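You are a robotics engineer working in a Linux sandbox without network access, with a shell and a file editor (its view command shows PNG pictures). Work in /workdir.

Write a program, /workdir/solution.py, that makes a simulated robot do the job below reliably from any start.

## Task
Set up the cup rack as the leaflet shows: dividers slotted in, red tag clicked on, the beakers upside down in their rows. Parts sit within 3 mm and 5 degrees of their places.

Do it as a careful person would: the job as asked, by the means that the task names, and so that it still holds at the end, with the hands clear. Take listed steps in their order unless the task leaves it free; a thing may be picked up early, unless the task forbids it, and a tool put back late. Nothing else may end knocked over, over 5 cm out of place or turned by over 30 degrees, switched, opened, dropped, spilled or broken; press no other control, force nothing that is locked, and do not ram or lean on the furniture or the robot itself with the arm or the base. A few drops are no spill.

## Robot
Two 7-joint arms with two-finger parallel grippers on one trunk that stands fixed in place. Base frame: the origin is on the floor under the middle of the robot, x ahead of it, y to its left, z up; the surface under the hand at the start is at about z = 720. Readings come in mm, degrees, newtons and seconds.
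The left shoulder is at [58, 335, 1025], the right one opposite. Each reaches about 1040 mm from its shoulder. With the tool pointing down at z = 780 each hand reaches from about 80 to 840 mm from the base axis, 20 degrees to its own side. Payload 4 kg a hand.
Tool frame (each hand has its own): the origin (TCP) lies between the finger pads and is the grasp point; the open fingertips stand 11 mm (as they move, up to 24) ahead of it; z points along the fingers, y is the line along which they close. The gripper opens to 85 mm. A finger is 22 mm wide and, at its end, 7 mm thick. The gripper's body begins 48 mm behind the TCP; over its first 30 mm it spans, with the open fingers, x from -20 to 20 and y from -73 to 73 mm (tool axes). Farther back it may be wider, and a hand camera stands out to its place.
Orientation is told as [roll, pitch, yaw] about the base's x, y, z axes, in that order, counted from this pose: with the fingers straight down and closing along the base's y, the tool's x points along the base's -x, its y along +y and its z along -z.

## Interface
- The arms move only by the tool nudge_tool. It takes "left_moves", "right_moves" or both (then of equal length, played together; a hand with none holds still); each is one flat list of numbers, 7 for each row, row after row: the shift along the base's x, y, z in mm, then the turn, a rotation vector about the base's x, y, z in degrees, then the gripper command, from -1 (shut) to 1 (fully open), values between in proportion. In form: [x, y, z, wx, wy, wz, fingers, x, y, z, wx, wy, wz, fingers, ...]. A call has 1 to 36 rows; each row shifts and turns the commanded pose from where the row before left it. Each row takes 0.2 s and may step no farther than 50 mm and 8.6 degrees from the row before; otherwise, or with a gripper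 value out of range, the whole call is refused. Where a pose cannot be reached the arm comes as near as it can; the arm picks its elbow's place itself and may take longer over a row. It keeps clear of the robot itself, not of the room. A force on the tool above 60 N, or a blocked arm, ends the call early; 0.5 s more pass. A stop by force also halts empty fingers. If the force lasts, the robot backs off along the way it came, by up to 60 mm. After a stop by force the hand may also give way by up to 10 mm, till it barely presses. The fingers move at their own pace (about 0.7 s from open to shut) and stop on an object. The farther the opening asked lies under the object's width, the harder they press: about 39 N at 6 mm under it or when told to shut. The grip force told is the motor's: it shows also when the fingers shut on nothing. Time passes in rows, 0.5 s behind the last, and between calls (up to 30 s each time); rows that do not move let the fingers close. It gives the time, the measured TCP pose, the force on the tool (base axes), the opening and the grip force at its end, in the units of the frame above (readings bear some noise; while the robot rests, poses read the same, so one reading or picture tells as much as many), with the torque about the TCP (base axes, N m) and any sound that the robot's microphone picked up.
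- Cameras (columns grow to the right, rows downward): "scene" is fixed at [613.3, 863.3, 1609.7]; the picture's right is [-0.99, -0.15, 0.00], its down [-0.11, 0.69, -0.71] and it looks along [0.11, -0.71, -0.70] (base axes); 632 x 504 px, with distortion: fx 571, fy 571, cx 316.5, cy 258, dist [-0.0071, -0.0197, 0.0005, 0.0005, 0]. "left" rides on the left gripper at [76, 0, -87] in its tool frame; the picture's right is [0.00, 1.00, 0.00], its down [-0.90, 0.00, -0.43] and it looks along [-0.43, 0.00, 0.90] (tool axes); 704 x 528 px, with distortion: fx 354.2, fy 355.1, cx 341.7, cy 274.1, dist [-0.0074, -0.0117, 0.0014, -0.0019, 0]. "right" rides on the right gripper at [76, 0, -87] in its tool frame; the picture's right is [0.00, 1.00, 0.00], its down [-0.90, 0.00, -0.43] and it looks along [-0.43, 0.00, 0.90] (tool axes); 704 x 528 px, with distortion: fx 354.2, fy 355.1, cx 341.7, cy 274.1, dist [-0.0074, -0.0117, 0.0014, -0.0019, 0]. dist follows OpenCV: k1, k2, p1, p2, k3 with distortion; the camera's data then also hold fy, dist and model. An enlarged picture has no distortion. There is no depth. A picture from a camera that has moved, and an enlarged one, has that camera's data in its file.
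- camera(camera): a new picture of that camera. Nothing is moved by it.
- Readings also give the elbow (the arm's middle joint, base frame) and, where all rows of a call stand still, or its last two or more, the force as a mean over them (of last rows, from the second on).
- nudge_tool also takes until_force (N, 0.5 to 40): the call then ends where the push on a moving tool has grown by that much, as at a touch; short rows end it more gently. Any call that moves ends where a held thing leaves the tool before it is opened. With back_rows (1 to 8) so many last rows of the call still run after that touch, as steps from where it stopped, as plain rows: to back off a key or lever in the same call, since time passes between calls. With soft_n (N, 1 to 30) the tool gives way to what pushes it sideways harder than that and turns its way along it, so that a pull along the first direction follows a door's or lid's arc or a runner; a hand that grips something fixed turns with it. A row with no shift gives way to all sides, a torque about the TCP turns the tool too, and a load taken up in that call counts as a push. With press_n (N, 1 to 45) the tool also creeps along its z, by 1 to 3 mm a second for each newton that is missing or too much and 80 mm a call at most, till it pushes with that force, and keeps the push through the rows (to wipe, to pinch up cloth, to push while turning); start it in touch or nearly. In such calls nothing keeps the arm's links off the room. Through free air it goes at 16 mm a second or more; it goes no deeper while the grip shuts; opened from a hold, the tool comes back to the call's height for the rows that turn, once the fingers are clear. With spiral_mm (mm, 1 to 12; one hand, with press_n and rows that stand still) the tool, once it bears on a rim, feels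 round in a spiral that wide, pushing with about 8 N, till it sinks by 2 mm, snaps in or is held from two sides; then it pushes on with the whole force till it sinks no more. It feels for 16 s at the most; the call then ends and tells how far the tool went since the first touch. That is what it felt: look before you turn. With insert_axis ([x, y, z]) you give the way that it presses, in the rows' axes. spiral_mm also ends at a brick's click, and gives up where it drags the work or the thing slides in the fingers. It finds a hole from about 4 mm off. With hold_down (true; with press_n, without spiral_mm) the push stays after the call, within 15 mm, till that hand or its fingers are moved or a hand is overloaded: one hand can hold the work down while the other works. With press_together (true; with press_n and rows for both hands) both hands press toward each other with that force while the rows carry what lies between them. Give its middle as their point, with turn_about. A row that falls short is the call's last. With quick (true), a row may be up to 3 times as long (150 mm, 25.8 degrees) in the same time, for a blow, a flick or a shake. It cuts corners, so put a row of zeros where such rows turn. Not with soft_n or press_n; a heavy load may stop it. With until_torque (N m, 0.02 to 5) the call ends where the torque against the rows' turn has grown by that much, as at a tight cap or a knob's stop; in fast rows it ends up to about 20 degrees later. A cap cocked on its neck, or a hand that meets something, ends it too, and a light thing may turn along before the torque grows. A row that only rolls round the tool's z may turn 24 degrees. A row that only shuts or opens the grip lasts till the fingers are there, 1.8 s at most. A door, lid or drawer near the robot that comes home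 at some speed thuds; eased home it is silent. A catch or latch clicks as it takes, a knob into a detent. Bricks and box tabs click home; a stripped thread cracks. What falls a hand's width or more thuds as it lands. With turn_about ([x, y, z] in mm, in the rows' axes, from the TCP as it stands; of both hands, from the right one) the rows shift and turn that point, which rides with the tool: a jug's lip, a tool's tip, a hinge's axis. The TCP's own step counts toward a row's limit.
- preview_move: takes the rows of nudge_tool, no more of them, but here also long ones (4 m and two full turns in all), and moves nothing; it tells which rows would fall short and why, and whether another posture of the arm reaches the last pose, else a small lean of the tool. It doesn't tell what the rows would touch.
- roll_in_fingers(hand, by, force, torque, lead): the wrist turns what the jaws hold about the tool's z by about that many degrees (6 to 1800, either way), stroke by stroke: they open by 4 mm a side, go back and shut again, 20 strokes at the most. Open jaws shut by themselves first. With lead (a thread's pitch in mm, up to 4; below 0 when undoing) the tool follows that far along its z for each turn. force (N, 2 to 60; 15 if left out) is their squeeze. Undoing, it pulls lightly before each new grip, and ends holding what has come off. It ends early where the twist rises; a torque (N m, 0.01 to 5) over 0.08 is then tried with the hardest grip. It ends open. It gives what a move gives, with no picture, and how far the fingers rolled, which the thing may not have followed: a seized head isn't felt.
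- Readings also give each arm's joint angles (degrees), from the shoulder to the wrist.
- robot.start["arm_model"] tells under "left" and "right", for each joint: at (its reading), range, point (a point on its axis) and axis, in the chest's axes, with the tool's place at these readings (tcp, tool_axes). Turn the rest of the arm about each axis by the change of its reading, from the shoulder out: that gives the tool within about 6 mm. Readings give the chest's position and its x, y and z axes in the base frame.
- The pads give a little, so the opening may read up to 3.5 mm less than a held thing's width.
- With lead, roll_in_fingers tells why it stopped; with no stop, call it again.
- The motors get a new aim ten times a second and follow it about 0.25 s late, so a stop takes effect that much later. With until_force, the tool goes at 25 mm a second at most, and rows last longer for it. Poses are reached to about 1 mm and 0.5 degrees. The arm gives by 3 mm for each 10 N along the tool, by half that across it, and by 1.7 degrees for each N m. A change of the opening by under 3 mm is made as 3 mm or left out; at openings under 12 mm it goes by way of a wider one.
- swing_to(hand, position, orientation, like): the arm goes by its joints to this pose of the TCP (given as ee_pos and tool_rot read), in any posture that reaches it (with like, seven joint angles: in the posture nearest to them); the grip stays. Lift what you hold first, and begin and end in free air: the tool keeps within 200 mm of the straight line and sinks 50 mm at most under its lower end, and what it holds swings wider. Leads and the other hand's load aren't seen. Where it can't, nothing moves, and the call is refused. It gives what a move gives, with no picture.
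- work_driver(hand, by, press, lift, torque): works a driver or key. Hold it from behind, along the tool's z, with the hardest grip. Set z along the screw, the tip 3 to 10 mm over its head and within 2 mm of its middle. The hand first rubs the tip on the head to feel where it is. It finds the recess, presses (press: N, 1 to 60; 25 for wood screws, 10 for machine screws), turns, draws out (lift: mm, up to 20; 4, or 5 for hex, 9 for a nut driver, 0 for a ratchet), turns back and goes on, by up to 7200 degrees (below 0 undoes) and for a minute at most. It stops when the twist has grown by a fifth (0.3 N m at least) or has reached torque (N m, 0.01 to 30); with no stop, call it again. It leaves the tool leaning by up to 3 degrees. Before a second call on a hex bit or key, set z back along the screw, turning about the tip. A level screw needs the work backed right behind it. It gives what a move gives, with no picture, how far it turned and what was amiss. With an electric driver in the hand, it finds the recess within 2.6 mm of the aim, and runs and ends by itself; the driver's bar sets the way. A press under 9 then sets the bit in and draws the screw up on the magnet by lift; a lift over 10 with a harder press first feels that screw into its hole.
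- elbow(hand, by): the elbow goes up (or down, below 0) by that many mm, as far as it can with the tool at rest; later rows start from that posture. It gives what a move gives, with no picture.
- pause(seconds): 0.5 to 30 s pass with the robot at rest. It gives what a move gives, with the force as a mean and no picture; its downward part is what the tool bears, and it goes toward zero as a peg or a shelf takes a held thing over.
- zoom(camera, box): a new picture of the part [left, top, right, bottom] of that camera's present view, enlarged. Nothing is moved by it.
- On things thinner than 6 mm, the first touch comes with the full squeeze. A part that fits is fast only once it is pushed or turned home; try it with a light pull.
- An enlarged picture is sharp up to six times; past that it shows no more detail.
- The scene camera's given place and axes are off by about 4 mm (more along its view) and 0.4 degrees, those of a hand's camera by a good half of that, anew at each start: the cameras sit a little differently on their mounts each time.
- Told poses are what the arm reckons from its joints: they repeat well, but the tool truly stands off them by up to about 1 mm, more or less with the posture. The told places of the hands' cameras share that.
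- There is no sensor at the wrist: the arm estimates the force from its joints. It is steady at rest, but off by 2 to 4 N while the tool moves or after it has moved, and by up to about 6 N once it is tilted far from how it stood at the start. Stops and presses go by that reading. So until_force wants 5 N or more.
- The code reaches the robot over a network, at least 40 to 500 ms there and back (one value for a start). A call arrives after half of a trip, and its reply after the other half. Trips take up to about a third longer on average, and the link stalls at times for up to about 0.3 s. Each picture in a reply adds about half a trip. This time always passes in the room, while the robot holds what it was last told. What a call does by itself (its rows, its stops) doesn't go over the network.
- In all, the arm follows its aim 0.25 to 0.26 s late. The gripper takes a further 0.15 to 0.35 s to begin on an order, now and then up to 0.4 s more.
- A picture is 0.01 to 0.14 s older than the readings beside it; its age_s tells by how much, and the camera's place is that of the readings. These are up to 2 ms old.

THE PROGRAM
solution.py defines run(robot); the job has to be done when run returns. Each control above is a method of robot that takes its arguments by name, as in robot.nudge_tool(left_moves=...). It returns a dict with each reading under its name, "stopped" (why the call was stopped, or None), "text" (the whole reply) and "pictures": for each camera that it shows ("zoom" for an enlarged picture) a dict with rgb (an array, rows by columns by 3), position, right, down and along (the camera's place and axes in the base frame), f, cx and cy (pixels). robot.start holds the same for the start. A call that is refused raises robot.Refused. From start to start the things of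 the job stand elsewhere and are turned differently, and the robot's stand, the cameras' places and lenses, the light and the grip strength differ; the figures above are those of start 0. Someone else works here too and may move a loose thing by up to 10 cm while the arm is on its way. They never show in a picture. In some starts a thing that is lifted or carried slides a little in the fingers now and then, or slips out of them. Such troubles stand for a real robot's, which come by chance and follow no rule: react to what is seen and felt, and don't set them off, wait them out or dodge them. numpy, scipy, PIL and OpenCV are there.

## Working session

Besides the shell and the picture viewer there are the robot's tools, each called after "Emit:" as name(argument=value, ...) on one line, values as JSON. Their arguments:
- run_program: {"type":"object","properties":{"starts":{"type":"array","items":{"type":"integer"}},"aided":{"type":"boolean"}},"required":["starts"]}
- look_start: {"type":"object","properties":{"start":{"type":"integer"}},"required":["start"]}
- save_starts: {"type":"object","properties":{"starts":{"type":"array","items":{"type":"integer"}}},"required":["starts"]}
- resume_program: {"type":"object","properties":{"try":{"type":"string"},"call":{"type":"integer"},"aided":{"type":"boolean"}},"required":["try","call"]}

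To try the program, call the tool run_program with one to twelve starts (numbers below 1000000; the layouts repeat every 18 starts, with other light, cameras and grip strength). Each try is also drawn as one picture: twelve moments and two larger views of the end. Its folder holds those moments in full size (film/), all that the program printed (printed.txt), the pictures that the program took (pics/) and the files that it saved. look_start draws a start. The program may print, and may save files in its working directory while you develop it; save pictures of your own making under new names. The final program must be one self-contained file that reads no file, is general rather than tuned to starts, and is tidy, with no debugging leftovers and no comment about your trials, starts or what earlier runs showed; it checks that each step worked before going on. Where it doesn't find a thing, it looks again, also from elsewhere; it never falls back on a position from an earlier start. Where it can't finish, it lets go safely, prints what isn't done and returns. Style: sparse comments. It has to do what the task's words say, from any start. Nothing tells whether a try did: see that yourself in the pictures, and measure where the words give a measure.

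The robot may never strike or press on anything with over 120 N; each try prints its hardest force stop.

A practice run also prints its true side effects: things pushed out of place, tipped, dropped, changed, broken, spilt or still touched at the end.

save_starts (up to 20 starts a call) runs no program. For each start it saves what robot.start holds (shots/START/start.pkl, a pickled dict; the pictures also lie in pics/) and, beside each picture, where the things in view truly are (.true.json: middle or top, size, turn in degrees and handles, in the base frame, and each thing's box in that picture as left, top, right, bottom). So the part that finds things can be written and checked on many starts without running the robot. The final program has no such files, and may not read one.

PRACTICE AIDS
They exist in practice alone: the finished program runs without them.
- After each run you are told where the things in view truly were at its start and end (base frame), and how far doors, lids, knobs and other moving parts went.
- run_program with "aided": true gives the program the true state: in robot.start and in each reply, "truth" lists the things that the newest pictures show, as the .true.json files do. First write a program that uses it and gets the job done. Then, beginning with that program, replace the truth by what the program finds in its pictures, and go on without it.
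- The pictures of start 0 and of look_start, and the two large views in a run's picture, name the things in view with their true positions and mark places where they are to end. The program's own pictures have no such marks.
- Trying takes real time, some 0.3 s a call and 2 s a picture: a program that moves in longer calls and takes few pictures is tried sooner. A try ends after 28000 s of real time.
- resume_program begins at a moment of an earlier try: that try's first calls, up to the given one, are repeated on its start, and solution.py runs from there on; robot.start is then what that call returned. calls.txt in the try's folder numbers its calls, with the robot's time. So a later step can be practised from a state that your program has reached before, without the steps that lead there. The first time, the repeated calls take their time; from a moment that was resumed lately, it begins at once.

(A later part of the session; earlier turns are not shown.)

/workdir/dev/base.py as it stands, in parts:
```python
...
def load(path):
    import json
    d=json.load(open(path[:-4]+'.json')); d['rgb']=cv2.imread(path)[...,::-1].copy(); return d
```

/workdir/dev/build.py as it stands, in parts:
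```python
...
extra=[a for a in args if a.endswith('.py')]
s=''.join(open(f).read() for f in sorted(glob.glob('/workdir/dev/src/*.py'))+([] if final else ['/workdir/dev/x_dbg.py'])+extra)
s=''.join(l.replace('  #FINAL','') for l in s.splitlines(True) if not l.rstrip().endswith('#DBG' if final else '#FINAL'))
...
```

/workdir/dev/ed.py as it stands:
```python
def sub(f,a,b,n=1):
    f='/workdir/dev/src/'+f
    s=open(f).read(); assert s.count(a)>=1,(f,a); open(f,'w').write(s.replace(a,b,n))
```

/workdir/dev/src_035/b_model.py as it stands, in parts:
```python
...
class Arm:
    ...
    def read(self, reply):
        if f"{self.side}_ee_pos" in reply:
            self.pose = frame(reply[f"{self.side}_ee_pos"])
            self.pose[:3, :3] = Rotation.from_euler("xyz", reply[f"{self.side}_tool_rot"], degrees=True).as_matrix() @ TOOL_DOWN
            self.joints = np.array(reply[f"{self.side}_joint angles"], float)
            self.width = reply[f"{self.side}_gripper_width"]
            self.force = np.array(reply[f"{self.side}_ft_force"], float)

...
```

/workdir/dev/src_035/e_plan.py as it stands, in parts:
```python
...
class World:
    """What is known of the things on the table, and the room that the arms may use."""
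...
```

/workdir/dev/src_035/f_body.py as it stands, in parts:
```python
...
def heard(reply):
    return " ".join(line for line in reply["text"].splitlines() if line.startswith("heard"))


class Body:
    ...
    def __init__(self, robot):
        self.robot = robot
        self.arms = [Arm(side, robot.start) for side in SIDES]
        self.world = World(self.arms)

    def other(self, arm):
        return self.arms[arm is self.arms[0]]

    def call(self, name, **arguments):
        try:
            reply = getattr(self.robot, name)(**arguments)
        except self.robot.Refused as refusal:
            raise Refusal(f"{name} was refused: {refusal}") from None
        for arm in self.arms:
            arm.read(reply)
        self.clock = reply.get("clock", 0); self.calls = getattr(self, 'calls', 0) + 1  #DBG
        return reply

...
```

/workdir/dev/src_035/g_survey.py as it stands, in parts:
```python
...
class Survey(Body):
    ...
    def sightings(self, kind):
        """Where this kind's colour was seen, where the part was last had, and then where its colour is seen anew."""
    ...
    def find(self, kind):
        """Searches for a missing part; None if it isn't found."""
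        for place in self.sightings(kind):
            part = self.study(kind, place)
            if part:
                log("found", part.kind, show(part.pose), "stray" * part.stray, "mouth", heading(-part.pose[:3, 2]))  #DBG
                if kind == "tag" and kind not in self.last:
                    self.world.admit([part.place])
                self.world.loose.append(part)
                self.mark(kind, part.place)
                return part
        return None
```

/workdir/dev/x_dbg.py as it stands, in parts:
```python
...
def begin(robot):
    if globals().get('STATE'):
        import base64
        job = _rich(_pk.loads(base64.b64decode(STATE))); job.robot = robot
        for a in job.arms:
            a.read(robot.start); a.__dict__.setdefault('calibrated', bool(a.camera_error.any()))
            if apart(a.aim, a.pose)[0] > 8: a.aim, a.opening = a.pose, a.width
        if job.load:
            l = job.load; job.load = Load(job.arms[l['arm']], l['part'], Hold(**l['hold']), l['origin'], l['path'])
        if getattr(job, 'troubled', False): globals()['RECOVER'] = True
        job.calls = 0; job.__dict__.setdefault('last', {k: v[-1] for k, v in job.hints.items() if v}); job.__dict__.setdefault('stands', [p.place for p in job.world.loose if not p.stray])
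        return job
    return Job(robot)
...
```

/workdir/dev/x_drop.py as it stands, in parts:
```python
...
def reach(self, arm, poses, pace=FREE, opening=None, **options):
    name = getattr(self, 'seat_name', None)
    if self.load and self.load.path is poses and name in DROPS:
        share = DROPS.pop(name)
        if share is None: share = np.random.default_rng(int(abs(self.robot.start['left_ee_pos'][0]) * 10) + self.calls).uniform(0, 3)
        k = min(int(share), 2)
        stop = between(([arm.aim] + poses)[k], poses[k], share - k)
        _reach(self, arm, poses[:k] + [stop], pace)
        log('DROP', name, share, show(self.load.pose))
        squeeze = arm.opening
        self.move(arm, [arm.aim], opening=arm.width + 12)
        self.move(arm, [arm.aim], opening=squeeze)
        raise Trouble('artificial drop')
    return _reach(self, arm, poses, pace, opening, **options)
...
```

```bash
cd /workdir && python3 - <<'EOF'
exec(open('dev/ed.py').read())
sub('f_body.py','''        self.world = World(self.arms)

''','''        self.world = World(self.arms)
        self.breakage = False

''')
sub('f_body.py','''            arm.read(reply)
        self.clock''','''            arm.read(reply)
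        self.breakage |= "crash" in heard(reply)
        self.clock''')
sub('g_survey.py','''        """Searches for a missing part; None if it isn't found."""
        for place in self.sightings(kind):''','''        """Searches for a missing part; None if it isn't found, or if one was heard to break."""
        for place in [] if self.breakage else self.sightings(kind):''')
s=open('dev/x_dbg.py').read()
s=s.replace("job.calls = 0; ","job.calls = 0; job.__dict__.setdefault('breakage', False); ")
open('dev/x_dbg.py','w').write(s)
s=open('dev/x_drop.py').read()
s=s.replace("if self.load and self.load.path is poses and name in DROPS:","if self.load and self.load.path and poses[0] is self.load.path[0] and name in DROPS:\n        poses = self.load.path")
open('dev/x_drop.py','w').write(s)
EOF
python3 dev/build.py; cat dev/rep.py
```

```text
2449 lines
import sys,glob,re
for d in sorted(sum([glob.glob(f'/workdir/runs/{a}*') for a in sys.argv[1:]],[])):
    L=open(d+'/log.txt').read().splitlines()
    print('==',d.split('/')[-1], [l for l in L if l.startswith('  #')][-1][:14])
    offs=[]; g=0
    for i,l in enumerate(L):
        if l.startswith('seated'):
            v=eval(re.search(r'\[.*?\]',l).group(0)); sh=float(l[-4:])
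            n=l.split(' [')[0][7:]
            offs.append(f"{n.split()[0][0]}{n.split()[1][0] if 'beaker' not in n else ''}{(v[0]**2+v[1]**2)**.5:.1f}"+(f"/z{v[2]:.1f}" if 'beaker' not in n else '')+(f"({sh})" if sh<0.8 else ''))
        if l.startswith('  gripped'): g=float(l.split()[-1])
        if 'left the tool' in l and l.startswith('  #'): print('    slip after',round(float(l.split()[1])-g,1),'s')
        if 'it sank and bears' in l: offs.append('SPIRAL'); continue
        if l.startswith(('TROUBLE','TRUE')) and 'left the tool' not in l or l.startswith('  #') and 'left the tool' in l or ('heard' in l and 'snap' not in l) or (l.startswith('  #') and 'stopped' in l and 'as much as was asked' not in l):
            print('   ',re.sub(r'q \[.*?\]','',l)[:200])
        if l.startswith('  held'):
            v=eval(re.search(r'\[.*?\]',l).group(0)); r=eval(re.findall(r'\[.*?\]',l)[1])
            if max(map(abs,v))>3.5 or max(map(abs,r))>3 or float(l.split("share")[1][:5])<0.75: print('   ',l)
    print('   ',' '.join(offs))
    p=open(d+'/printed.txt').read()
    if 'Traceback' in p: print('   ',p.strip().splitlines()[-3:])
```

Emit:
run_program(starts=[305,300], aided=true)

```text
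start 305: the program ran to its end; ended at 814 s after 413 calls; force stops 0; side effects: none; picture: runs/040_start305/film.png
truly, at the start (base frame, mm): cup rack middle [717.0, -116.0, 747.0], turned -90.0 degrees; long divider middle [744.0, 254.0, 747.0], turned 168.0 degrees; long divider middle [736.0, 217.0, 747.0], turned 168.0 degrees; short divider middle [763.0, 171.0, 747.0], turned 168.0 degrees; short divider middle [755.0, 131.0, 747.0], turned 168.0 degrees; short divider middle [746.0, 92.0, 747.0], turned 168.0 degrees; espresso beaker middle [617.0, -406.0, 763.0], turned 0.0 degrees; espresso beaker middle [617.0, -332.0, 763.0], turned 0.0 degrees; espresso beaker middle [763.0, -480.0, 763.0], turned 0.0 degrees; espresso beaker middle [617.0, -480.0, 763.0], turned 0.0 degrees; espresso beaker middle [836.0, -406.0, 763.0], turned 0.0 degrees; espresso beaker middle [836.0, -332.0, 763.0], turned 0.0 degrees; espresso beaker middle [763.0, -406.0, 763.0], turned 0.0 degrees; espresso beaker middle [763.0, -332.0, 763.0], turned 0.0 degrees; espresso beaker middle [690.0, -406.0, 763.0], turned 0.0 degrees; espresso beaker middle [690.0, -332.0, 763.0], turned 0.0 degrees
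truly, at the end (base frame, mm): cup rack middle [718.0, -116.0, 747.0], turned -90.0 degrees; long divider middle [692.0, -116.0, 749.0], turned 90.0 degrees; long divider middle [761.0, -116.0, 749.0], turned 90.0 degrees; short divider middle [727.0, -115.0, 749.0], turned 180.0 degrees; short divider middle [726.0, -46.0, 749.0], turned -180.0 degrees; short divider middle [727.0, -184.0, 749.0], turned -180.0 degrees; espresso beaker middle [658.0, -150.0, 765.0], turned 25.0 degrees; espresso beaker middle [658.0, -12.0, 765.0], turned 30.0 degrees; espresso beaker middle [657.0, -81.0, 765.0], turned 45.0 degrees; espresso beaker middle [658.0, -220.0, 765.0], turned 0.0 degrees; espresso beaker middle [727.0, -219.0, 765.0], turned 15.0 degrees; espresso beaker middle [727.0, -150.0, 765.0], turned 26.0 degrees; espresso beaker middle [727.0, -81.0, 765.0], turned 30.0 degrees; espresso beaker middle [727.0, -12.0, 765.0], turned 30.0 degrees; espresso beaker middle [795.0, -150.0, 765.0], turned 30.0 degrees; espresso beaker middle [796.0, -12.0, 765.0], turned 45.0 degrees
the rack is set up

start 300: the program ran to its end; ended at 1369 s after 746 calls; force stops 0; side effects: none; picture: runs/040_start300/film.png
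truly, at the start (base frame, mm): 
truly, at the end (base frame, mm): cup rack middle [718.0, -16.0, 747.0], turned -90.0 degrees; long divider middle [691.0, -16.0, 749.0], turned 90.0 degrees; long divider middle [761.0, -16.0, 749.0], turned 90.0 degrees; short divider middle [726.0, 53.0, 749.0], turned -180.0 degrees; short divider middle [726.0, -16.0, 749.0], turned -180.0 degrees; short divider middle [726.0, -84.0, 749.0], turned -180.0 degrees; espresso beaker middle [657.0, -50.0, 765.0], turned 23.0 degrees; espresso beaker middle [658.0, -119.0, 765.0], turned 15.0 degrees; espresso beaker middle [659.0, 87.0, 765.0], turned 30.0 degrees; espresso beaker middle [657.0, 18.0, 765.0], turned 30.0 degrees; espresso beaker middle [726.0, 89.0, 765.0], turned 30.0 degrees; espresso beaker middle [727.0, -120.0, 765.0], turned 44.0 degrees; espresso beaker middle [727.0, -52.0, 765.0], turned 10.0 degrees; espresso beaker middle [726.0, 20.0, 765.0], turned 16.0 degrees; espresso beaker middle [797.0, -52.0, 765.0], turned 34.0 degrees; espresso beaker middle [794.0, 19.0, 765.0], turned 45.0 degrees
white beaker 2: the right hand did not arrive (stopped in row 3 (right hand): the held thing left the tool; the commanded pose is now the measured one)
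brown beaker 3: it was not found
the rack is set up
```

```bash
cd /workdir && python3 dev/rep.py 040_; grep -n "TROUBLE\|^seated\|^found\|^take\|CHECKP" runs/040_start300/log.txt | sed -n 52,120p | cut -c1-170
```

```text
== 040_start300   #746 1368.7 
      held [0.51, 1.32, -4.66] ypr [0.0, -0.0, -0.0] share 1.00 views 1
    slip after 2.7 s
      #377 749.7 move right 3 rows to [ 612.1 -227.8  865.6] off [0.6 0.9 2.3] 0.22 w 37.5 F [ 0.2 -0.1 -1.3]   stopped in row 3 (right hand): the held thing left the tool; the commanded pose is now the m
      held [2.1, 2.07, -4.17] ypr [0.0, 0.0, -0.0] share 1.00 views 1
    TROUBLE brown beaker 3: it was not found
    TRUE 68.6 0.9 2.7 67.0 1.4 1.3 1.9 0.9 2.5 0.4 0.6 0.8
    bl0.9/z0.5(0.71) fl0.5/z0.4(0.69) rs0.4/z1.1 ms0.2/z0.4 ls0.3/z0.9 rt0.2/z1.2 b1.4 b1.6 b1.7 b2.5 b0.9 g2.1 g1.6 g1.3 g2.0 g0.6 g1.1 w1.1 w1.9 w1.9 w0.8 w1.6 w2.4 w1.4 b1.7 b2.3 b2.8 b1.4 g2.1 g1.9 g1.1 g2.0 w1.3 w0.7 w2.1 w2.8 b1.5 b1.2 g6.4 g1.0 g1.7 g0.6 w1.2 w0.8 b1.6 b1.1 b2.0 b1.1 g1.5 g1.4 g0.8 g1.1 w1.3 w0.5 w0.7 w0.2 b2.6 b1.2 b1.5 b1.0 b0.0(0.0) b0.0(0.0) g1.0 g1.1 g0.0(0.0) g0.0(0.0) w1.2 w1.0 w0.7 w0.1 b1.7 b1.7 g1.6 g0.3
== 040_start305   #413 814.3 m
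      held [3.94, -1.02, -1.02] ypr [-0.09, 0.07, -0.02] share 0.99 views 2
      held [1.07, -1.04, -4.64] ypr [0.0, -0.0, 0.0] share 1.00 views 1
    TRUE 0.4 68.6 0.6 68.6 0.4 0.4 0.4 0.4 0.4 0.6 0.4 1.2
    bl0.8/z0.2(0.71) fl0.2/z0.9(0.76) rs0.8/z1.1(0.75) ms0.4/z0.5 ls0.6/z0.6 rt0.5/z0.6 b1.0 b1.1 b0.3 b1.3 g0.2 g0.1 g0.7 g0.5 w0.4 w0.8 w0.2 w0.8 b1.1 b0.9 b0.2 b1.8 g1.0 g0.4 g0.7 g0.8 w0.8 w0.9 w0.1 w1.4 b1.4 b1.2 b0.9 b0.2 b2.0 g1.0 g0.3 g0.7 g0.8 w0.8 w0.9 w0.2 w1.5 b1.2 b1.1 b1.0 b0.2 b1.5 g1.1 g0.4 g0.7 g0.9 w0.8 w0.9 w0.1 w1.4
449:CHECKPOINT 351
451:take white right cost 4.8 [759.86, -380.49, 762.42] ypr [0.0, -0.0, -0.0] -> [758.56, -379.44, 762.5] ypr [0.0, -0.0, -0.0] share 1.00 hold [-4.37, -1.17, 35.06] ypr 
471:seated white beaker 1 [0.64, 0.95, 0.09] ypr [-0.0, -0.0, -0.0] share 0.92
472:CHECKPOINT 370
474:take white right cost 3.8 [616.44, -229.03, 762.02] ypr [0.0, -0.0, -0.0] -> [616.66, -227.83, 762.76] ypr [0.0, -0.0, -0.0] share 1.00 hold [-4.52, 0.0, 31.56] ypr [
481:TROUBLE white beaker 2: the right hand did not arrive (stopped in row 3 (right hand): the held thing left the tool; the commanded pose is now the measured one)
482:CHECKPOINT 377
493:take white right cost 5.1 [613.72, -377.55, 762.88] ypr [0.0, -0.0, -0.0] -> [612.88, -375.85, 762.43] ypr [0.0, -0.0, -0.0] share 1.00 hold [-4.52, 0.0, 31.56] ypr [
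510:seated white beaker 2 [1.5, 1.18, 0.23] ypr [-0.0, -0.0, -0.0] share 0.95
512:take white right cost 3.3 [658.0, 17.57, 764.34] ypr [-89.68, -0.37, 0.21] -> [657.93, 17.64, 764.9] ypr [-89.68, -0.37, 0.21] share 0.94 hold [2.26, -3.92, 31.56] yp
528:seated white beaker 2 [1.88, 0.03, 0.24] ypr [-0.0, -0.0, -0.0] share 0.94
530:take white right cost 3.2 [656.84, 17.19, 764.64] ypr [-89.71, -0.32, 0.21] -> [656.7, 17.2, 764.77] ypr [-89.71, -0.32, 0.21] share 0.95 hold [2.26, -3.92, 31.56] yp
546:seated white beaker 2 [0.73, -0.41, 0.2] ypr [-0.0, -0.0, -0.0] share 0.97
547:CHECKPOINT 431
549:take white right cost 3.5 [615.58, -303.38, 763.93] ypr [-0.0, 0.0, -0.0] -> [614.64, -301.68, 762.7] ypr [0.0, -0.0, -0.0] share 1.00 hold [-4.52, 0.0, 31.56] ypr [0
567:seated white beaker 3 [1.55, -0.24, 0.22] ypr [-0.0, -0.0, -0.0] share 0.94
568:CHECKPOINT 448
570:take white right cost 4.2 [617.95, -232.17, 759.5] ypr [0.0, -0.0, 0.0] -> [615.74, -229.7, 762.25] ypr [0.0, -0.0, 0.0] share 1.00 hold [-4.37, -1.17, 35.06] ypr [15
588:seated white beaker 4 [2.33, 0.57, 0.06] ypr [-0.0, -0.0, -0.0] share 1.00
590:take white right cost 4.4 [657.29, -121.18, 764.39] ypr [-89.81, -0.12, -0.12] -> [657.45, -121.13, 764.5] ypr [-89.81, -0.12, -0.12] share 1.00 hold [2.26, -3.92, 35
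607:seated white beaker 4 [1.33, 0.56, 0.24] ypr [-0.0, -0.0, -0.0] share 1.00
608:CHECKPOINT 481
611:seated brown beaker 1 [-0.44, 1.6, 0.19] ypr [-0.0, 0.0, 0.0] share 0.82
612:seated brown beaker 2 [1.04, 2.05, 0.18] ypr [-0.0, 0.0, 0.0] share 0.97
613:seated brown beaker 3 [2.0, 2.03, 0.18] ypr [-0.0, -0.0, 0.0] share 0.94
614:seated brown beaker 4 [1.14, 0.76, 0.16] ypr [-0.0, -0.0, 0.0] share 0.92
615:seated green beaker 1 [0.71, 1.99, 0.11] ypr [-0.0, 0.0, -0.0] share 0.86
616:seated green beaker 2 [1.15, 1.57, 0.04] ypr [-0.0, 0.0, -0.0] share 0.80
617:seated green beaker 3 [0.96, 0.49, 0.08] ypr [-0.0, -0.0, -0.0] share 0.96
618:seated green beaker 4 [0.8, 1.85, 0.06] ypr [-0.0, -0.0, 0.0] share 0.93
619:seated white beaker 1 [0.58, 1.19, 0.05] ypr [-0.0, 0.0, -0.0] share 1.00
620:seated white beaker 2 [0.72, -0.14, 0.08] ypr [-0.0, 0.0, -0.0] share 1.00
621:seated white beaker 3 [2.06, -0.03, 0.01] ypr [-0.0, 0.0, -0.0] share 0.93
622:seated white beaker 4 [2.49, 1.35, 0.03] ypr [-0.0, 0.0, -0.0] share 1.00
624:take brown left cost 4.6 [798.25, 17.71, 763.17] ypr [-89.89, -0.07, 0.24] -> [797.92, 16.77, 764.64] ypr [-89.89, -0.07, 0.24] share 0.96 hold [-5.76, -5.76, 32.29] 
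641:seated brown beaker 2 [-0.87, -1.2, 0.77] ypr [-0.0, 0.0, -0.0] share 0.97
644:take brown right cost 6.0 [798.37, -52.25, 763.25] ypr [-89.89, -0.07, 0.24] -> [796.45, -51.03, 766.03] ypr [-89.89, -0.07, 0.24] share 0.94 hold [5.76, -5.76, 32.29
660:seated brown beaker 3 [0.94, 0.75, 0.78] ypr [-0.0, -0.0, -0.0] share 0.95
662:take green left cost 4.5 [729.06, 86.91, 762.73] ypr [-89.89, -0.07, 0.24] -> [729.5, 85.86, 764.77] ypr [-89.89, -0.07, 0.24] share 0.98 hold [-1.17, -4.37, 35.06] y
679:seated green beaker 1 [-0.18, -6.36, 0.94] ypr [-0.0, 0.0, -0.0] share 1.00
681:take green left cost 3.8 [721.46, 87.11, 763.94] ypr [-89.77, -0.26, -0.31] -> [721.7, 87.07, 764.91] ypr [-89.77, -0.26, -0.31] share 0.99 hold [-1.17, -4.37, 35.06]
698:seated green beaker 1 [-0.94, -0.4, 0.89] ypr [-0.0, 0.0, -0.0] share 0.99
701:take green left cost 4.4 [728.77, 17.46, 762.74] ypr [-89.89, -0.07, 0.24] -> [728.9, 16.66, 764.7] ypr [-89.89, -0.07, 0.24] share 0.98 hold [-2.26, -3.92, 31.56] yp
717:seated green beaker 2 [-1.39, -0.91, 0.61] ypr [-0.0, 0.0, -0.0] share 0.96
719:take green left cost 5.3 [729.32, -120.18, 762.92] ypr [-89.89, -0.07, 0.24] -> [728.46, -121.02, 764.52] ypr [-89.89, -0.07, 0.24] share 0.99 hold [-5.76, -5.76, 32.
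735:seated green beaker 4 [-0.4, 0.4, 0.94] ypr [-0.0, 0.0, -0.0] share 0.98
737:take white left cost 3.9 [658.32, -52.58, 762.5] ypr [-89.89, -0.07, 0.24] -> [658.6, -52.66, 763.44] ypr [-89.89, -0.07, 0.24] share 0.94 hold [-2.26, -3.92, 31.56] 
754:seated white beaker 3 [-1.14, -0.45, 0.43] ypr [-0.0, 0.0, -0.0] share 0.94
756:take white left cost 5.2 [659.83, -122.01, 762.6] ypr [-89.89, -0.07, 0.24] -> [659.81, -122.44, 764.53] ypr [-89.89, -0.07, 0.24] share 0.95 hold [-2.26, -3.92, 31.5
773:seated white beaker 4 [-0.76, 0.14, 0.52] ypr [-0.0, 0.0, -0.0] share 0.95
776:seated brown beaker 1 [-0.65, 1.5, 0.19] ypr [-0.0, 0.0, 0.0] share 0.85
777:seated brown beaker 2 [-0.85, -0.7, 0.15] ypr [-0.0, 0.0, 0.0] share 0.94
778:seated brown beaker 3 [1.57, 1.26, 0.21] ypr [-0.0, -0.0, 0.0] share 0.95
779:seated brown beaker 4 [0.99, 0.57, 0.21] ypr [-0.0, -0.0, 0.0] share 0.92
780:seated green beaker 1 [-1.44, 0.31, 0.12] ypr [-0.0, 0.0, -0.0] share 0.90
781:seated green beaker 2 [-1.3, -0.52, 0.07] ypr [-0.0, 0.0, 0.0] share 0.80
782:seated green beaker 3 [0.71, 0.29, 0.06] ypr [-0.0, -0.0, -0.0] share 0.96
783:seated green beaker 4 [0.14, 1.06, 0.1] ypr [-0.0, -0.0, 0.0] share 0.92
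784:seated white beaker 1 [0.47, 1.21, 0.0] ypr [-0.0, -0.0, -0.0] share 0.99
785:seated white beaker 2 [0.5, -0.21, 0.02] ypr [-0.0, 0.0, -0.0] share 0.95
786:seated white beaker 3 [-0.62, -0.34, 0.03] ypr [-0.0, -0.0, -0.0] share 0.97
787:seated white beaker 4 [-0.08, 0.16, -0.07] ypr [0.0, 0.0, 0.0] share 1.00
789:take brown right cost 4.8 [798.21, -51.96, 763.41] ypr [-89.81, 0.07, 0.08] -> [795.25, -50.7, 765.56] ypr [-89.81, 0.07, 0.08] share 0.94 hold [5.76, -5.76, 32.29] y
806:seated brown beaker 3 [2.6, 0.14, 0.82] ypr [-0.0, -0.0, -0.0] share 0.94
808:take brown right cost 4.4 [795.18, -52.73, 764.52] ypr [-89.69, -0.01, 0.18] -> [795.12, -52.63, 766.05] ypr [-89.69, -0.01, 0.18] share 0.95 hold [5.76, -5.76, 32.29
824:seated brown beaker 3 [0.66, 0.99, 0.84] ypr [-0.0, -0.0, -0.0] share 0.95
827:seated brown beaker 1 [-0.15, 1.54, 0.19] ypr [-0.0, 0.0, 0.0] share 0.83
828:seated brown beaker 2 [-0.21, -0.93, 0.16] ypr [-0.0, 0.0, 0.0] share 0.94
829:seated brown beaker 3 [0.0, 0.0, -0.0] ypr [-0.0, 0.0, 0.0] share 0.00
```

```bash
cd /workdir && sed -n '607,612p;770,777p;824,900p' runs/040_start300/log.txt | grep -v "  #" | cut -c1-170; grep "audit\|TRUE" runs/040_start300/log.txt;  grep -n "^take\|  held" runs/040_start300/log.txt | sed -n 13,44p | cut -c1-130
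```

```text
seated white beaker 4 [1.33, 0.56, 0.24] ypr [-0.0, -0.0, -0.0] share 1.00
CHECKPOINT 481
  rack [727.46, -15.94, 717.73] ypr [-89.89, -0.07, 0.24] share 0.88
seated brown beaker 1 [-0.44, 1.6, 0.19] ypr [-0.0, 0.0, 0.0] share 0.82
seated brown beaker 2 [1.04, 2.05, 0.18] ypr [-0.0, 0.0, 0.0] share 0.97
  rack [727.11, -16.89, 717.9] ypr [-89.84, -0.03, 0.03] share 0.82
seated white beaker 4 [-0.76, 0.14, 0.52] ypr [-0.0, 0.0, -0.0] share 0.95
  rack [727.9, -16.06, 718.14] ypr [-89.81, 0.07, 0.08] share 0.90
seated brown beaker 1 [-0.65, 1.5, 0.19] ypr [-0.0, 0.0, 0.0] share 0.85
seated brown beaker 2 [-0.85, -0.7, 0.15] ypr [-0.0, 0.0, 0.0] share 0.94
seated brown beaker 3 [0.66, 0.99, 0.84] ypr [-0.0, -0.0, -0.0] share 0.95
  rack [727.68, -15.69, 718.12] ypr [-89.71, -0.23, -0.05] share 0.89
seated brown beaker 1 [-0.15, 1.54, 0.19] ypr [-0.0, 0.0, 0.0] share 0.83
seated brown beaker 2 [-0.21, -0.93, 0.16] ypr [-0.0, 0.0, 0.0] share 0.94
seated brown beaker 3 [0.0, 0.0, -0.0] ypr [-0.0, 0.0, 0.0] share 0.00
seated brown beaker 4 [-0.0, 0.0, 0.0] ypr [-0.0, 0.0, 0.0] share 0.00
seated green beaker 1 [-1.01, 0.2, 0.13] ypr [-0.0, 0.0, -0.0] share 0.90
seated green beaker 2 [-0.78, -0.71, 0.06] ypr [-0.0, 0.0, 0.0] share 0.80
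seated green beaker 3 [0.0, -0.0, 0.0] ypr [-0.0, 0.0, 0.0] share 0.00
seated green beaker 4 [0.0, 0.0, 0.0] ypr [-0.0, 0.0, 0.0] share 0.00
seated white beaker 1 [0.72, 1.0, 0.03] ypr [-0.0, 0.0, -0.0] share 0.98
seated white beaker 2 [0.89, -0.43, 0.04] ypr [-0.0, 0.0, -0.0] share 0.98
seated white beaker 3 [-0.23, -0.7, -0.01] ypr [0.0, 0.0, 0.0] share 0.94
seated white beaker 4 [0.13, -0.04, -0.05] ypr [0.0, 0.0, 0.0] share 1.00
TROUBLE brown beaker 3: it was not found
CHECKPOINT 645
  rack [727.62, -16.05, 718.02] ypr [-89.71, -0.22, -0.03] share 0.90
noted []
noted []
  study brown [796.72, -126.08, 771.81] ypr [-162.74, -2.83, 12.54] votes [0.45] [12.5] eye [796.4 -73.8 989.6]
  study brown [794.4, -124.42, 765.01] ypr [152.86, 0.6, 8.16] votes [0.44] [12.4] eye [ 610.7 -237.4  987.7]
     [793.47, -123.47, 763.96] ypr [153.02, -2.44, 4.56] ['0.89 6.7', '0.45 -0.2']
  study brown [797.48, -124.73, 764.09] ypr [-143.61, -1.05, 6.72] votes [0.36] [10.2] eye [ 743.1 -156.3  986.5]
     [797.48, -121.09, 763.17] ypr [-144.05, 0.86, 0.54] ['0.89 9.6', '0.57 -0.0']
found brown [797.48, -121.09, 763.39] ypr [-144.06, 0.0, 0.0]  mouth 3.524265187117904
  study brown [802.19, -46.6, 773.27] ypr [-28.48, -3.49, 20.66] votes [0.29] [8.1] eye [ 750.  -123.9  990.4]
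  study brown [801.77, -46.51, 765.98] ypr [-138.16, 15.79, -1.91] votes [0.28] [7.7] eye [865.7  57.3 987.8]
     [798.73, -51.73, 763.8] ypr [-140.08, 1.57, 0.99] ['0.83 5.9', '0.39 -1.1']
found brown [798.73, -51.73, 763.13] ypr [-140.09, 0.0, 0.0]  mouth 7.6089459396274775
  study green [727.68, -47.15, 766.85] ypr [-0.07, -0.17, 7.88] votes [0.32] [9.] eye [727.7 -73.9 990.7]
  study green [728.53, -128.56, 763.6] ypr [169.51, 3.44, 14.46] votes [0.3] [8.5] eye [ 620.4 -238.7  987.3]
     [728.11, -121.16, 764.86] ypr [165.5, 0.01, 0.1] ['0.86 6.4', '0.56 0.4']
found green [728.11, -121.16, 763.42] ypr [165.5, 0.0, 0.0]  mouth -96.28963250693265
  study green [731.34, -48.37, 770.37] ypr [-47.2, 4.02, 21.05] votes [0.16] [4.4] eye [ 681.5 -124.5  990. ]
  study green [730.28, -47.42, 758.46] ypr [-125.64, 18.76, -0.75] votes [0.05] [1.4] eye [796.   57.  988.9]
  study green [732.96, -50.54, 764.3] ypr [-80.71, 1.47, 9.81] votes [0.36] [10.] eye [690.9 -60.3 991.1]
  study green [732.02, -48.24, 764.54] ypr [-100.58, 5.97, 8.55] votes [0.14] [4.1] eye [799.   56.2 987.9]
     [728.07, -51.78, 764.87] ypr [-83.75, -1.0, 0.69] ['0.82 6.2', '0.46 -0.0']
found green [728.07, -51.78, 763.16] ypr [-83.75, -0.0, 0.0]  mouth -49.0922640052202
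take brown right cost 4.7 [798.73, -51.73, 763.13] ypr [-140.09, 0.0, 0.0] -> [795.8, -50.72, 765.13] ypr [-140.09, 0.0, 0.0] share 0.97 hold [8.15, -0.0, 32.29] ypr [180
  gripped at 1272.3
  rack [725.43, -16.11, 718.77] ypr [-89.66, -0.03, -0.07] share 0.94
  held [0.58, -2.97, 0.51] ypr [-0.0, 0.0, 0.0] share 0.99 views 1
  rack [725.93, -16.12, 718.91] ypr [-89.64, -0.03, 0.11] share 0.90
seated brown beaker 3 [1.35, 1.03, 0.73] ypr [-0.0, -0.0, -0.0] share 0.97
take brown right cost 5.1 [797.48, -121.09, 763.39] ypr [-144.06, 0.0, 0.0] -> [795.06, -119.28, 765.65] ypr [-144.06, 0.0, 0.0] share 0.98 hold [4.52, -0.0, 35.06] ypr [
audit brown beaker 1 true [ -1.3 -68.6   0. ] mine [-0.3  1.7]
audit brown beaker 2 true [-0.  -0.9  0. ] mine [-0.4 -0.5]
audit brown beaker 3 true [2.  1.9 0. ] mine [2.2 1.9]
audit brown beaker 4 true [-67.    1.9   0. ] mine [2.3 0.7]
audit green beaker 1 true [-1.3  0.4  0. ] mine [-1.2  0.4]
audit green beaker 2 true [-1.3  0.1  0. ] mine [-0.8 -0.4]
audit green beaker 3 true [1.7 0.9 0. ] mine [2.1 0.8]
audit green beaker 4 true [0.7 0.6 0. ] mine [1.2 1.2]
audit white beaker 1 true [0.4 2.4 0. ] mine [0.6 1.1]
audit white beaker 2 true [0.4 0.1 0. ] mine [ 0.9 -0.3]
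audit white beaker 3 true [-0.6 -0.1  0. ] mine [-0.1 -0.5]
audit white beaker 4 true [-0.6  0.6  0. ] mine [0. 0.]
TRUE 68.6 0.9 2.7 67.0 1.4 1.3 1.9 0.9 2.5 0.4 0.6 0.8
201:  held [0.1, 0.23, 1.59] ypr [0.36, 0.12, -0.22] share 0.99 views 2
220:take brown right cost 7.7 [832.74, -381.77, 763.46] ypr [-0.0, 0.0, 0.0] -> [832.09, -380.94, 763.8] ypr [-0.0, 0.0, 0.0] shar
229:  held [0.48, 0.18, -0.83] ypr [0.0, 0.0, -0.0] share 0.98 views 1
241:take brown right cost 4.8 [689.76, -231.03, 765.5] ypr [-0.0, 0.0, 0.0] -> [689.42, -229.61, 763.85] ypr [-0.0, -0.0, 0.0] sha
250:  held [0.85, 2.04, -0.58] ypr [0.0, -0.0, -0.0] share 0.97 views 1
263:take brown right cost 4.6 [688.46, -304.5, 763.84] ypr [-0.0, -0.0, -0.0] -> [687.68, -303.47, 763.51] ypr [-0.0, -0.0, 0.0] s
272:  held [0.68, 2.88, 0.12] ypr [-0.0, -0.0, -0.0] share 0.97 views 1
284:take brown right cost 5.0 [686.82, -378.54, 763.39] ypr [-0.0, 0.0, -0.0] -> [685.91, -377.25, 763.41] ypr [-0.0, -0.0, -0.0] 
293:  held [1.1, 3.34, -0.19] ypr [0.0, 0.0, -0.0] share 1.00 views 1
305:take brown right cost 4.7 [797.36, -120.11, 765.26] ypr [-89.68, 0.24, 0.44] -> [797.52, -119.48, 766.08] ypr [-89.68, 0.24, 0
314:  held [-1.32, -1.35, -0.38] ypr [0.0, -0.0, 0.0] share 0.99 views 1
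326:take green right cost 4.4 [834.2, -307.84, 763.12] ypr [-0.0, -0.0, -0.0] -> [833.71, -307.33, 763.67] ypr [-0.0, -0.0, 0.0] s
335:  held [0.15, 0.9, -0.67] ypr [0.0, -0.0, -0.0] share 0.98 views 1
346:take green right cost 4.9 [726.84, 86.03, 764.94] ypr [-89.68, -0.13, -0.2] -> [727.09, 85.91, 765.6] ypr [-89.68, -0.13, -0.2
355:  held [-0.57, -0.33, -0.19] ypr [0.0, -0.0, 0.0] share 0.98 views 1
367:take green right cost 3.2 [762.75, -232.38, 762.67] ypr [0.0, 0.0, -0.0] -> [762.55, -232.09, 763.65] ypr [-0.0, -0.0, -0.0] s
376:  held [1.15, 1.19, -2.16] ypr [0.0, 0.0, -0.0] share 0.96 views 1
389:take green right cost 3.3 [761.36, -306.26, 763.79] ypr [-0.0, -0.0, -0.0] -> [760.96, -305.25, 763.69] ypr [-0.0, -0.0, -0.0]
398:  held [-1.15, 0.15, -0.18] ypr [0.0, -0.0, -0.0] share 0.97 views 1
410:take green right cost 2.6 [727.21, -50.87, 765.07] ypr [-89.78, -0.43, 0.27] -> [727.36, -50.44, 765.68] ypr [-89.78, -0.43, 0
419:  held [-0.24, 0.06, -0.7] ypr [0.0, -0.0, 0.0] share 0.95 views 1
430:take green right cost 4.6 [835.37, -233.97, 763.5] ypr [-0.0, -0.0, 0.0] -> [835.21, -233.43, 763.42] ypr [-0.0, -0.0, 0.0] sh
439:  held [0.21, 1.87, 0.01] ypr [-0.0, -0.0, -0.0] share 0.99 views 1
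451:take white right cost 4.8 [759.86, -380.49, 762.42] ypr [0.0, -0.0, -0.0] -> [758.56, -379.44, 762.5] ypr [0.0, -0.0, -0.0] sh
461:  held [0.51, 1.32, -4.66] ypr [0.0, -0.0, -0.0] share 1.00 views 1
474:take white right cost 3.8 [616.44, -229.03, 762.02] ypr [0.0, -0.0, -0.0] -> [616.66, -227.83, 762.76] ypr [0.0, -0.0, -0.0] s
493:take white right cost 5.1 [613.72, -377.55, 762.88] ypr [0.0, -0.0, -0.0] -> [612.88, -375.85, 762.43] ypr [0.0, -0.0, -0.0] s
502:  held [1.12, 1.72, 1.9] ypr [-0.0, -0.0, -0.0] share 1.00 views 1
512:take white right cost 3.3 [658.0, 17.57, 764.34] ypr [-89.68, -0.37, 0.21] -> [657.93, 17.64, 764.9] ypr [-89.68, -0.37, 0.21]
521:  held [-2.19, -0.99, 1.06] ypr [-0.0, -0.0, 0.0] share 0.94 views 1
530:take white right cost 3.2 [656.84, 17.19, 764.64] ypr [-89.71, -0.32, 0.21] -> [656.7, 17.2, 764.77] ypr [-89.71, -0.32, 0.21]
539:  held [-2.41, -0.95, 0.77] ypr [-0.0, -0.0, 0.0] share 0.94 views 1
```

```bash
cd /workdir && cat > dev/bias.py <<'EOF'
import glob,re,sys
import numpy as np
np.set_printoptions(precision=2,suppress=True)
for d in sorted(sum([glob.glob(f'/workdir/runs/{a}*') for a in sys.argv[1:]],[])):
    try: L=open(d+'/log.txt').read().splitlines()
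    except: continue
    close={}; surv={}; first={}; prev=''; arm=None; rows=[]; nre=0
    for l in L:
        if l.startswith('take '): arm=l.split()[2]; fresh=True
        m=re.match(r'seated (\w+ beaker \d) \[(.*?)\].*share ([\d.]+)',l)
        if m and float(m.group(3))>0.5:
            v=np.array(eval(m.group(2)))[:2]
            if fresh: close[m.group(1)]=(v,arm); nre+=m.group(1) in first; first.setdefault(m.group(1),v)
            else: surv[m.group(1)]=v
            fresh=False
        m=re.match(r'audit (\w+ beaker \d) true \[(.*?)\] mine \[(.*?)\]',l)
        if m:
            t=np.array(m.group(2).split(),float)[:2]; mine=np.array(m.group(3).split(),float)
            if m.group(1) in close: rows.append((t if np.linalg.norm(t)<20 else t*np.nan,mine,close[m.group(1)][0],surv.get(m.group(1),t*np.nan),first[m.group(1)]))
    if rows:
        R=np.array(rows); t,mine,c,s,f=R.transpose(1,0,2)
        print(d.split('/')[-1],'re',nre,'true mean',np.nanmean(t,0),'max %.1f'%np.nanmax(np.linalg.norm(t,axis=1)),'| close-true',np.nanmean(c-t,0),'sd',np.nanstd(c-t,0),'| surv-true',np.nanmean(s-t,0),'sd',np.nanstd(s-t,0),'| first',f.mean(0),'sd',f.std(0))
EOF
python3 dev/bias.py 028 029 03 04; grep -h "camera error\|calib" runs/040_start300/log.txt | head
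```

```text
028_start42 re 0 true mean [-1.12 -0.29] max 2.5 | close-true [ 0.71 -0.02] sd [0.55 0.59] | surv-true [0.69 0.09] sd [0.58 0.51] | first [-0.37 -0.38] sd [0.67 0.61]
028_start44 re 2 true mean [-0.06  0.57] max 1.8 | close-true [ 0.54 -0.6 ] sd [0.3  0.37] | surv-true [ 0.56 -0.62] sd [0.51 0.32] | first [ 0.66 -0.32] sd [0.87 0.58]
028_start45 re 3 true mean [-0.18  0.  ] max 1.8 | close-true [-0.3 -0.5] sd [0.37 0.47] | surv-true [-0.22 -0.27] sd [0.44 0.47] | first [-0.47 -0.99] sd [0.69 1.11]
028_start46 re 0 true mean [ 0.52 -0.31] max 1.5 | close-true [0.26 0.59] sd [0.31 0.45] | surv-true [0.29 0.73] sd [0.29 0.27] | first [0.83 0.22] sd [0.49 0.5 ]
028_start51 re 2 true mean [-0.77 -0.35] max 1.7 | close-true [ 0.14 -0.45] sd [0.34 0.51] | surv-true [ 0.1  -0.54] sd [0.46 0.48] | first [-0.82 -0.54] sd [0.77 0.78]
029_start100 re 1 true mean [-1.02 -0.64] max 2.6 | close-true [ 0.82 -0.18] sd [0.46 0.28] | surv-true [ 0.8  -0.09] sd [0.49 0.31] | first [-0.12 -0.83] sd [0.64 0.51]
029_start101 re 2 true mean [0.58 0.29] max 1.6 | close-true [-0.07 -0.08] sd [0.24 0.4 ] | surv-true [-0.03  0.09] sd [0.39 0.32] | first [0.67 0.45] sd [0.6  0.71]
029_start102 re 3 true mean [-0.72  0.8 ] max 2.3 | close-true [ 0.33 -0.79] sd [0.39 0.38] | surv-true [ 0.43 -0.56] sd [0.37 0.39] | first [-0.33 -0.22] sd [0.75 1.29]
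029_start103 re 0 true mean [-0.18 -0.61] max 1.5 | close-true [0.35 0.09] sd [0.34 0.26] | surv-true [0.63 0.11] sd [0.35 0.33] | first [ 0.36 -0.5 ] sd [0.63 0.58]
029_start104 re 0 true mean [0.62 0.3 ] max 2.0 | close-true [ 0.08 -0.29] sd [0.38 0.66] | surv-true [0.27 0.2 ] sd [0.21 0.84] | first [0.73 0.  ] sd [0.58 0.37]
029_start105 re 2 true mean [0.01 0.22] max 1.7 | close-true [ 0.46 -0.08] sd [0.58 0.59] | surv-true [ 0.43 -0.08] sd [0.48 0.57] | first [ 0.93 -0.03] sd [1.28 1.  ]
029_start106 re 1 true mean [ 0.2  -0.39] max 1.6 | close-true [0.14 0.03] sd [0.35 0.42] | surv-true [0.14 0.07] sd [0.34 0.33] | first [ 0.48 -0.56] sd [0.53 0.54]
029_start107 re 4 true mean [0.7  0.99] max 2.7 | close-true [ 0.26 -0.59] sd [0.42 0.38] | surv-true [ 0.21 -0.48] sd [0.4  0.36] | first [0.87 0.34] sd [0.84 0.99]
032_start109 re 1 true mean [-0.57  0.6 ] max 1.9 | close-true [ 0.58 -0.65] sd [0.26 0.41] | surv-true [ 0.64 -0.71] sd [0.38 0.43] | first [ 0.22 -0.03] sd [0.9  0.27]
032_start110 re 0 true mean [-0.96 -0.72] max 2.5 | close-true [0.4  0.17] sd [0.39 0.53] | surv-true [0.4  0.19] sd [0.49 0.42] | first [-0.5  -0.57] sd [0.58 0.45]
032_start111 re 4 true mean [0.98 0.59] max 1.8 | close-true [-0.02 -0.12] sd [0.2  0.28] | surv-true [ 0.02 -0.08] sd [0.34 0.3 ] | first [1.29 0.62] sd [0.64 0.62]
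032_start113 re 3 true mean [-0.05 -0.1 ] max 2.2 | close-true [ 0.39 -0.02] sd [0.44 0.32] | surv-true [ 0.21 -0.01] sd [0.42 0.47] | first [ 0.15 -0.4 ] sd [0.92 1.09]
033_start112 re 2 true mean [ 0.32 -0.9 ] max 1.8 | close-true [0.58 0.85] sd [0.21 0.36] | surv-true [0.67 0.85] sd [0.29 0.3 ] | first [1.13 0.17] sd [0.54 0.57]
033_start114 re 1 true mean [0.1  0.76] max 1.7 | close-true [ 0.33 -0.31] sd [0.61 0.61] | surv-true [ 0.52 -0.14] sd [0.48 0.76] | first [0.59 0.41] sd [0.42 0.34]
033_start115 re 1 true mean [0.2  0.21] max 1.4 | close-true [0.13 0.14] sd [0.4  0.45] | surv-true [0.  0.1] sd [0.3  0.59] | first [0.35 0.49] sd [0.61 0.59]
033_start116 re 0 true mean [-0.36 -0.4 ] max 1.7 | close-true [-0.18  0.24] sd [0.28 0.4 ] | surv-true [0.15 0.61] sd [0.31 0.32] | first [-0.61 -0.14] sd [0.43 0.51]
033_start117 re 10 true mean [0.18 0.2 ] max 1.6 | close-true [0.12 0.04] sd [0.28 0.34] | surv-true [0.14 0.3 ] sd [0.31 0.28] | first [0.83 0.44] sd [1.2 0.6]
034_start118 re 5 true mean [ 0.44 -0.02] max 1.3 | close-true [ 0.2  -0.03] sd [0.42 0.24] | surv-true [ 0.24 -0.11] sd [0.43 0.3 ] | first [ 1.15 -0.45] sd [0.76 0.8 ]
034_start119 re 2 true mean [-0.5 -0.3] max 1.8 | close-true [0.28 0.18] sd [0.29 0.36] | surv-true [0.25 0.25] sd [0.3 0.3] | first [-0.21  0.1 ] sd [0.4  0.75]
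040_start300 re 20 true mean [0.14 0.6 ] max 2.8 | close-true [-0.2  -0.69] sd [0.4  0.35] | surv-true [ 0.05 -0.5 ] sd [0.53 0.47] | first [0.98 1.1 ] sd [0.8  0.59]
040_start305 re 2 true mean [0.2 0.2] max 1.2 | close-true [-0.22 -0.06] sd [0.16 0.36] | surv-true [-0.29  0.17] sd [0.34 0.44] | first [-0.06  0.17] sd [0.41 0.58]
```

```bash
cd /workdir && sed -n '662,680p;789,807p' runs/040_start300/log.txt | sed 's/q \[[^]]*\]//' | cut -c1-200
```

```text
take green left cost 4.5 [729.06, 86.91, 762.73] ypr [-89.89, -0.07, 0.24] -> [729.5, 85.86, 764.77] ypr [-89.89, -0.07, 0.24] share 0.98 hold [-1.17, -4.37, 35.06] ypr [75.0, -12.0, 180.0] 47.5
  #518 970.2 move left 1 rows to [725.   87.1 829.8] off [1.6 1.9 2.3] 0.25 w 57.5 F [-0.3  1.3  1.4]    
  #519 972.8 move left 6 rows to [725.   87.1 799.8] off [-0.2  1.1  0.8] 0.10 w 57.5 F [-0.5  1.3  1.5]  {'until_force': 8}  
  #520 974.8 move left 1 rows to [725.   87.1 799.8] off [0.6 1.4 0.9] 0.10 w 45.3 F [-1.3  0.4  2.1]    
  gripped at 974.8
  #521 975.7 move left 1 rows to [725.   87.1 804.8] off [ 0.4  1.4 -0.5] 0.10 w 45.3 F [-1.  -0.6  0.2]  {'until_force': 25}  
  #522 976.6 move left 1 rows to [725.   87.1 804.8] off [0.5 1.6 0.4] 0.10 w 45.3 F [-0.8  0.   1. ]    
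  #523 977.6 move left 2 rows to [720.7  88.8 805.5] off [-0.1  1.3  0.2] 0.08 w 45.3 F [-0.2  0.8  1.4]    
  rack [718.76, -16.61, 718.19] ypr [-89.93, -0.16, 0.05] share 0.67
  held [-0.24, 1.67, 0.74] ypr [-0.0, 0.0, -0.0] share 0.97 views 1
  #525 980.5 move left 1 rows to [713.1  89.5 805.5] off [2.4 1.1 2.3] 0.47 w 45.3 F [ 3.2  2.3 -0.4]    
  #526 981.4 move left 1 rows to [711.4  88.6 805.5] off [2.3 2.2 2.3] 0.47 w 44.9 F [ 3.2  1.9 -1. ]    
  #527 983.0 move left 3 rows to [711.4  88.6 795.1] off [1.5 0.9 7.4] 0.40 w 44.9 F [ 1.1 -0.6  0.5]  {'until_force': 7} stopped in row 3 (left hand): the force on the tool changed by as much as was 
  #528 984.2 move left 1 rows to [712.9  89.5 802.5] off [-1.3  0.2 -0.3] 0.50 w 55.9 F [ 1.3 -0.3  0.8]    
  #529 985.5 move left 3 rows to [712.9  89.7 832.5] off [-1.6  0.2  0. ] 0.50 w 55.9 F [0.4 1.  1. ]    
  #530 986.4 move left 1 rows to [712.9  89.7 847.3] off [-0.9  0.5 -1. ] 0.58 w 55.9 F [-1.1  1.9  1.5]    
  rack [727.98, -16.76, 718.45] ypr [-89.77, -0.26, -0.31] share 0.88
seated green beaker 1 [-0.18, -6.36, 0.94] ypr [-0.0, 0.0, -0.0] share 1.00
  #532 990.2 move left 1 rows to [717.3  88.7 847.2] off [-1.5  0.  -0.5] 0.53 w 59.1 F [-2.   1.3  0.8]    
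take brown right cost 4.8 [798.21, -51.96, 763.41] ypr [-89.81, 0.07, 0.08] -> [795.25, -50.7, 765.56] ypr [-89.81, 0.07, 0.08] share 0.94 hold [5.76, -5.76, 32.29] ypr [135.0, -22.0, 180.0] 47.5
  #615 1115.5 move right 1 rows to [789.5 -56.5 827.8] off [-1.3 -0.2 -0.9] 0.41 w 59.6 F [ 1.1 -0.5 -1.4]    
  #616 1117.4 move right 6 rows to [789.5 -56.5 797.8] off [-0.9  0.  -1.2] 0.41 w 59.6 F [-0.3  0.5  1.3]  {'until_force': 8}  
  #617 1119.4 move right 1 rows to [789.5 -56.5 797.8] off [-1.3 -0.1 -0.4] 0.36 w 45.5 F [-0.6 -0.6  0.8]    
  gripped at 1119.4
  #618 1120.2 move right 1 rows to [789.5 -56.5 802.7] off [-1.4  0.1 -1.2] 0.36 w 45.5 F [-0.6 -0.2 -1.7]  {'until_force': 25}  
  #619 1121.1 move right 1 rows to [789.5 -56.5 802.7] off [-1.1 -0.2 -1.1] 0.36 w 45.5 F [-0.6  0.3 -1.6]    
  #620 1122.2 move right 2 rows to [791.2 -56.2 802.5] off [-1.1 -0.8 -1.4] 0.37 w 45.5 F [ 0.3 -0.3 -0.6]    
  rack [725.31, -16.07, 718.85] ypr [-89.65, -0.04, -0.06] share 0.96
  held [-2.22, -2.46, 0.48] ypr [-0.0, -0.0, 0.0] share 0.97 views 1
  #622 1125.1 move right 1 rows to [790.1 -58.2 802.5] off [-1.1  0.2 -0.6] 0.45 w 45.5 F [ 0.8  0.8 -1.3]    
  #623 1126.0 move right 1 rows to [790.9 -58.3 802.5] off [-1.2 -0.5 -0.9] 0.40 w 45.5 F [ 0.4  1.  -1. ]    
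  #624 1127.5 move right 3 rows to [790.9 -58.3 792.2] off [-1.2 -0.4  5.3] 0.40 w 45.5 F [ 0.5 -0.6  1.1]  {'until_force': 7} stopped in row 3 (right hand): the force on the tool changed by as much a
  #625 1128.8 move right 1 rows to [789.7 -58.7 797.5] off [0. 0. 0.] 0.00 w 56.8 F [ 0.6 -0.6  1.1]    
  #626 1130.1 move right 3 rows to [789.7 -58.8 827.5] off [0.3 0.4 0.6] 0.00 w 56.8 F [ 0.3 -0.8 -2.1]    
  #627 1131.0 move right 1 rows to [789.7 -58.8 847.8] off [-0.3  0.1 -0.8] 0.10 w 56.8 F [ 0.9 -0.1  0. ]    
  rack [725.99, -16.02, 718.48] ypr [-89.69, -0.01, 0.18] share 0.87
seated brown beaker 3 [2.6, 0.14, 0.82] ypr [-0.0, -0.0, -0.0] share 0.94
  #629 1134.8 move right 1 rows to [789.3 -58.5 847.8] off [-0.3  0.2  0.4] 0.24 w 60.0 F [ 1.6  0.5 -0.1]    
```

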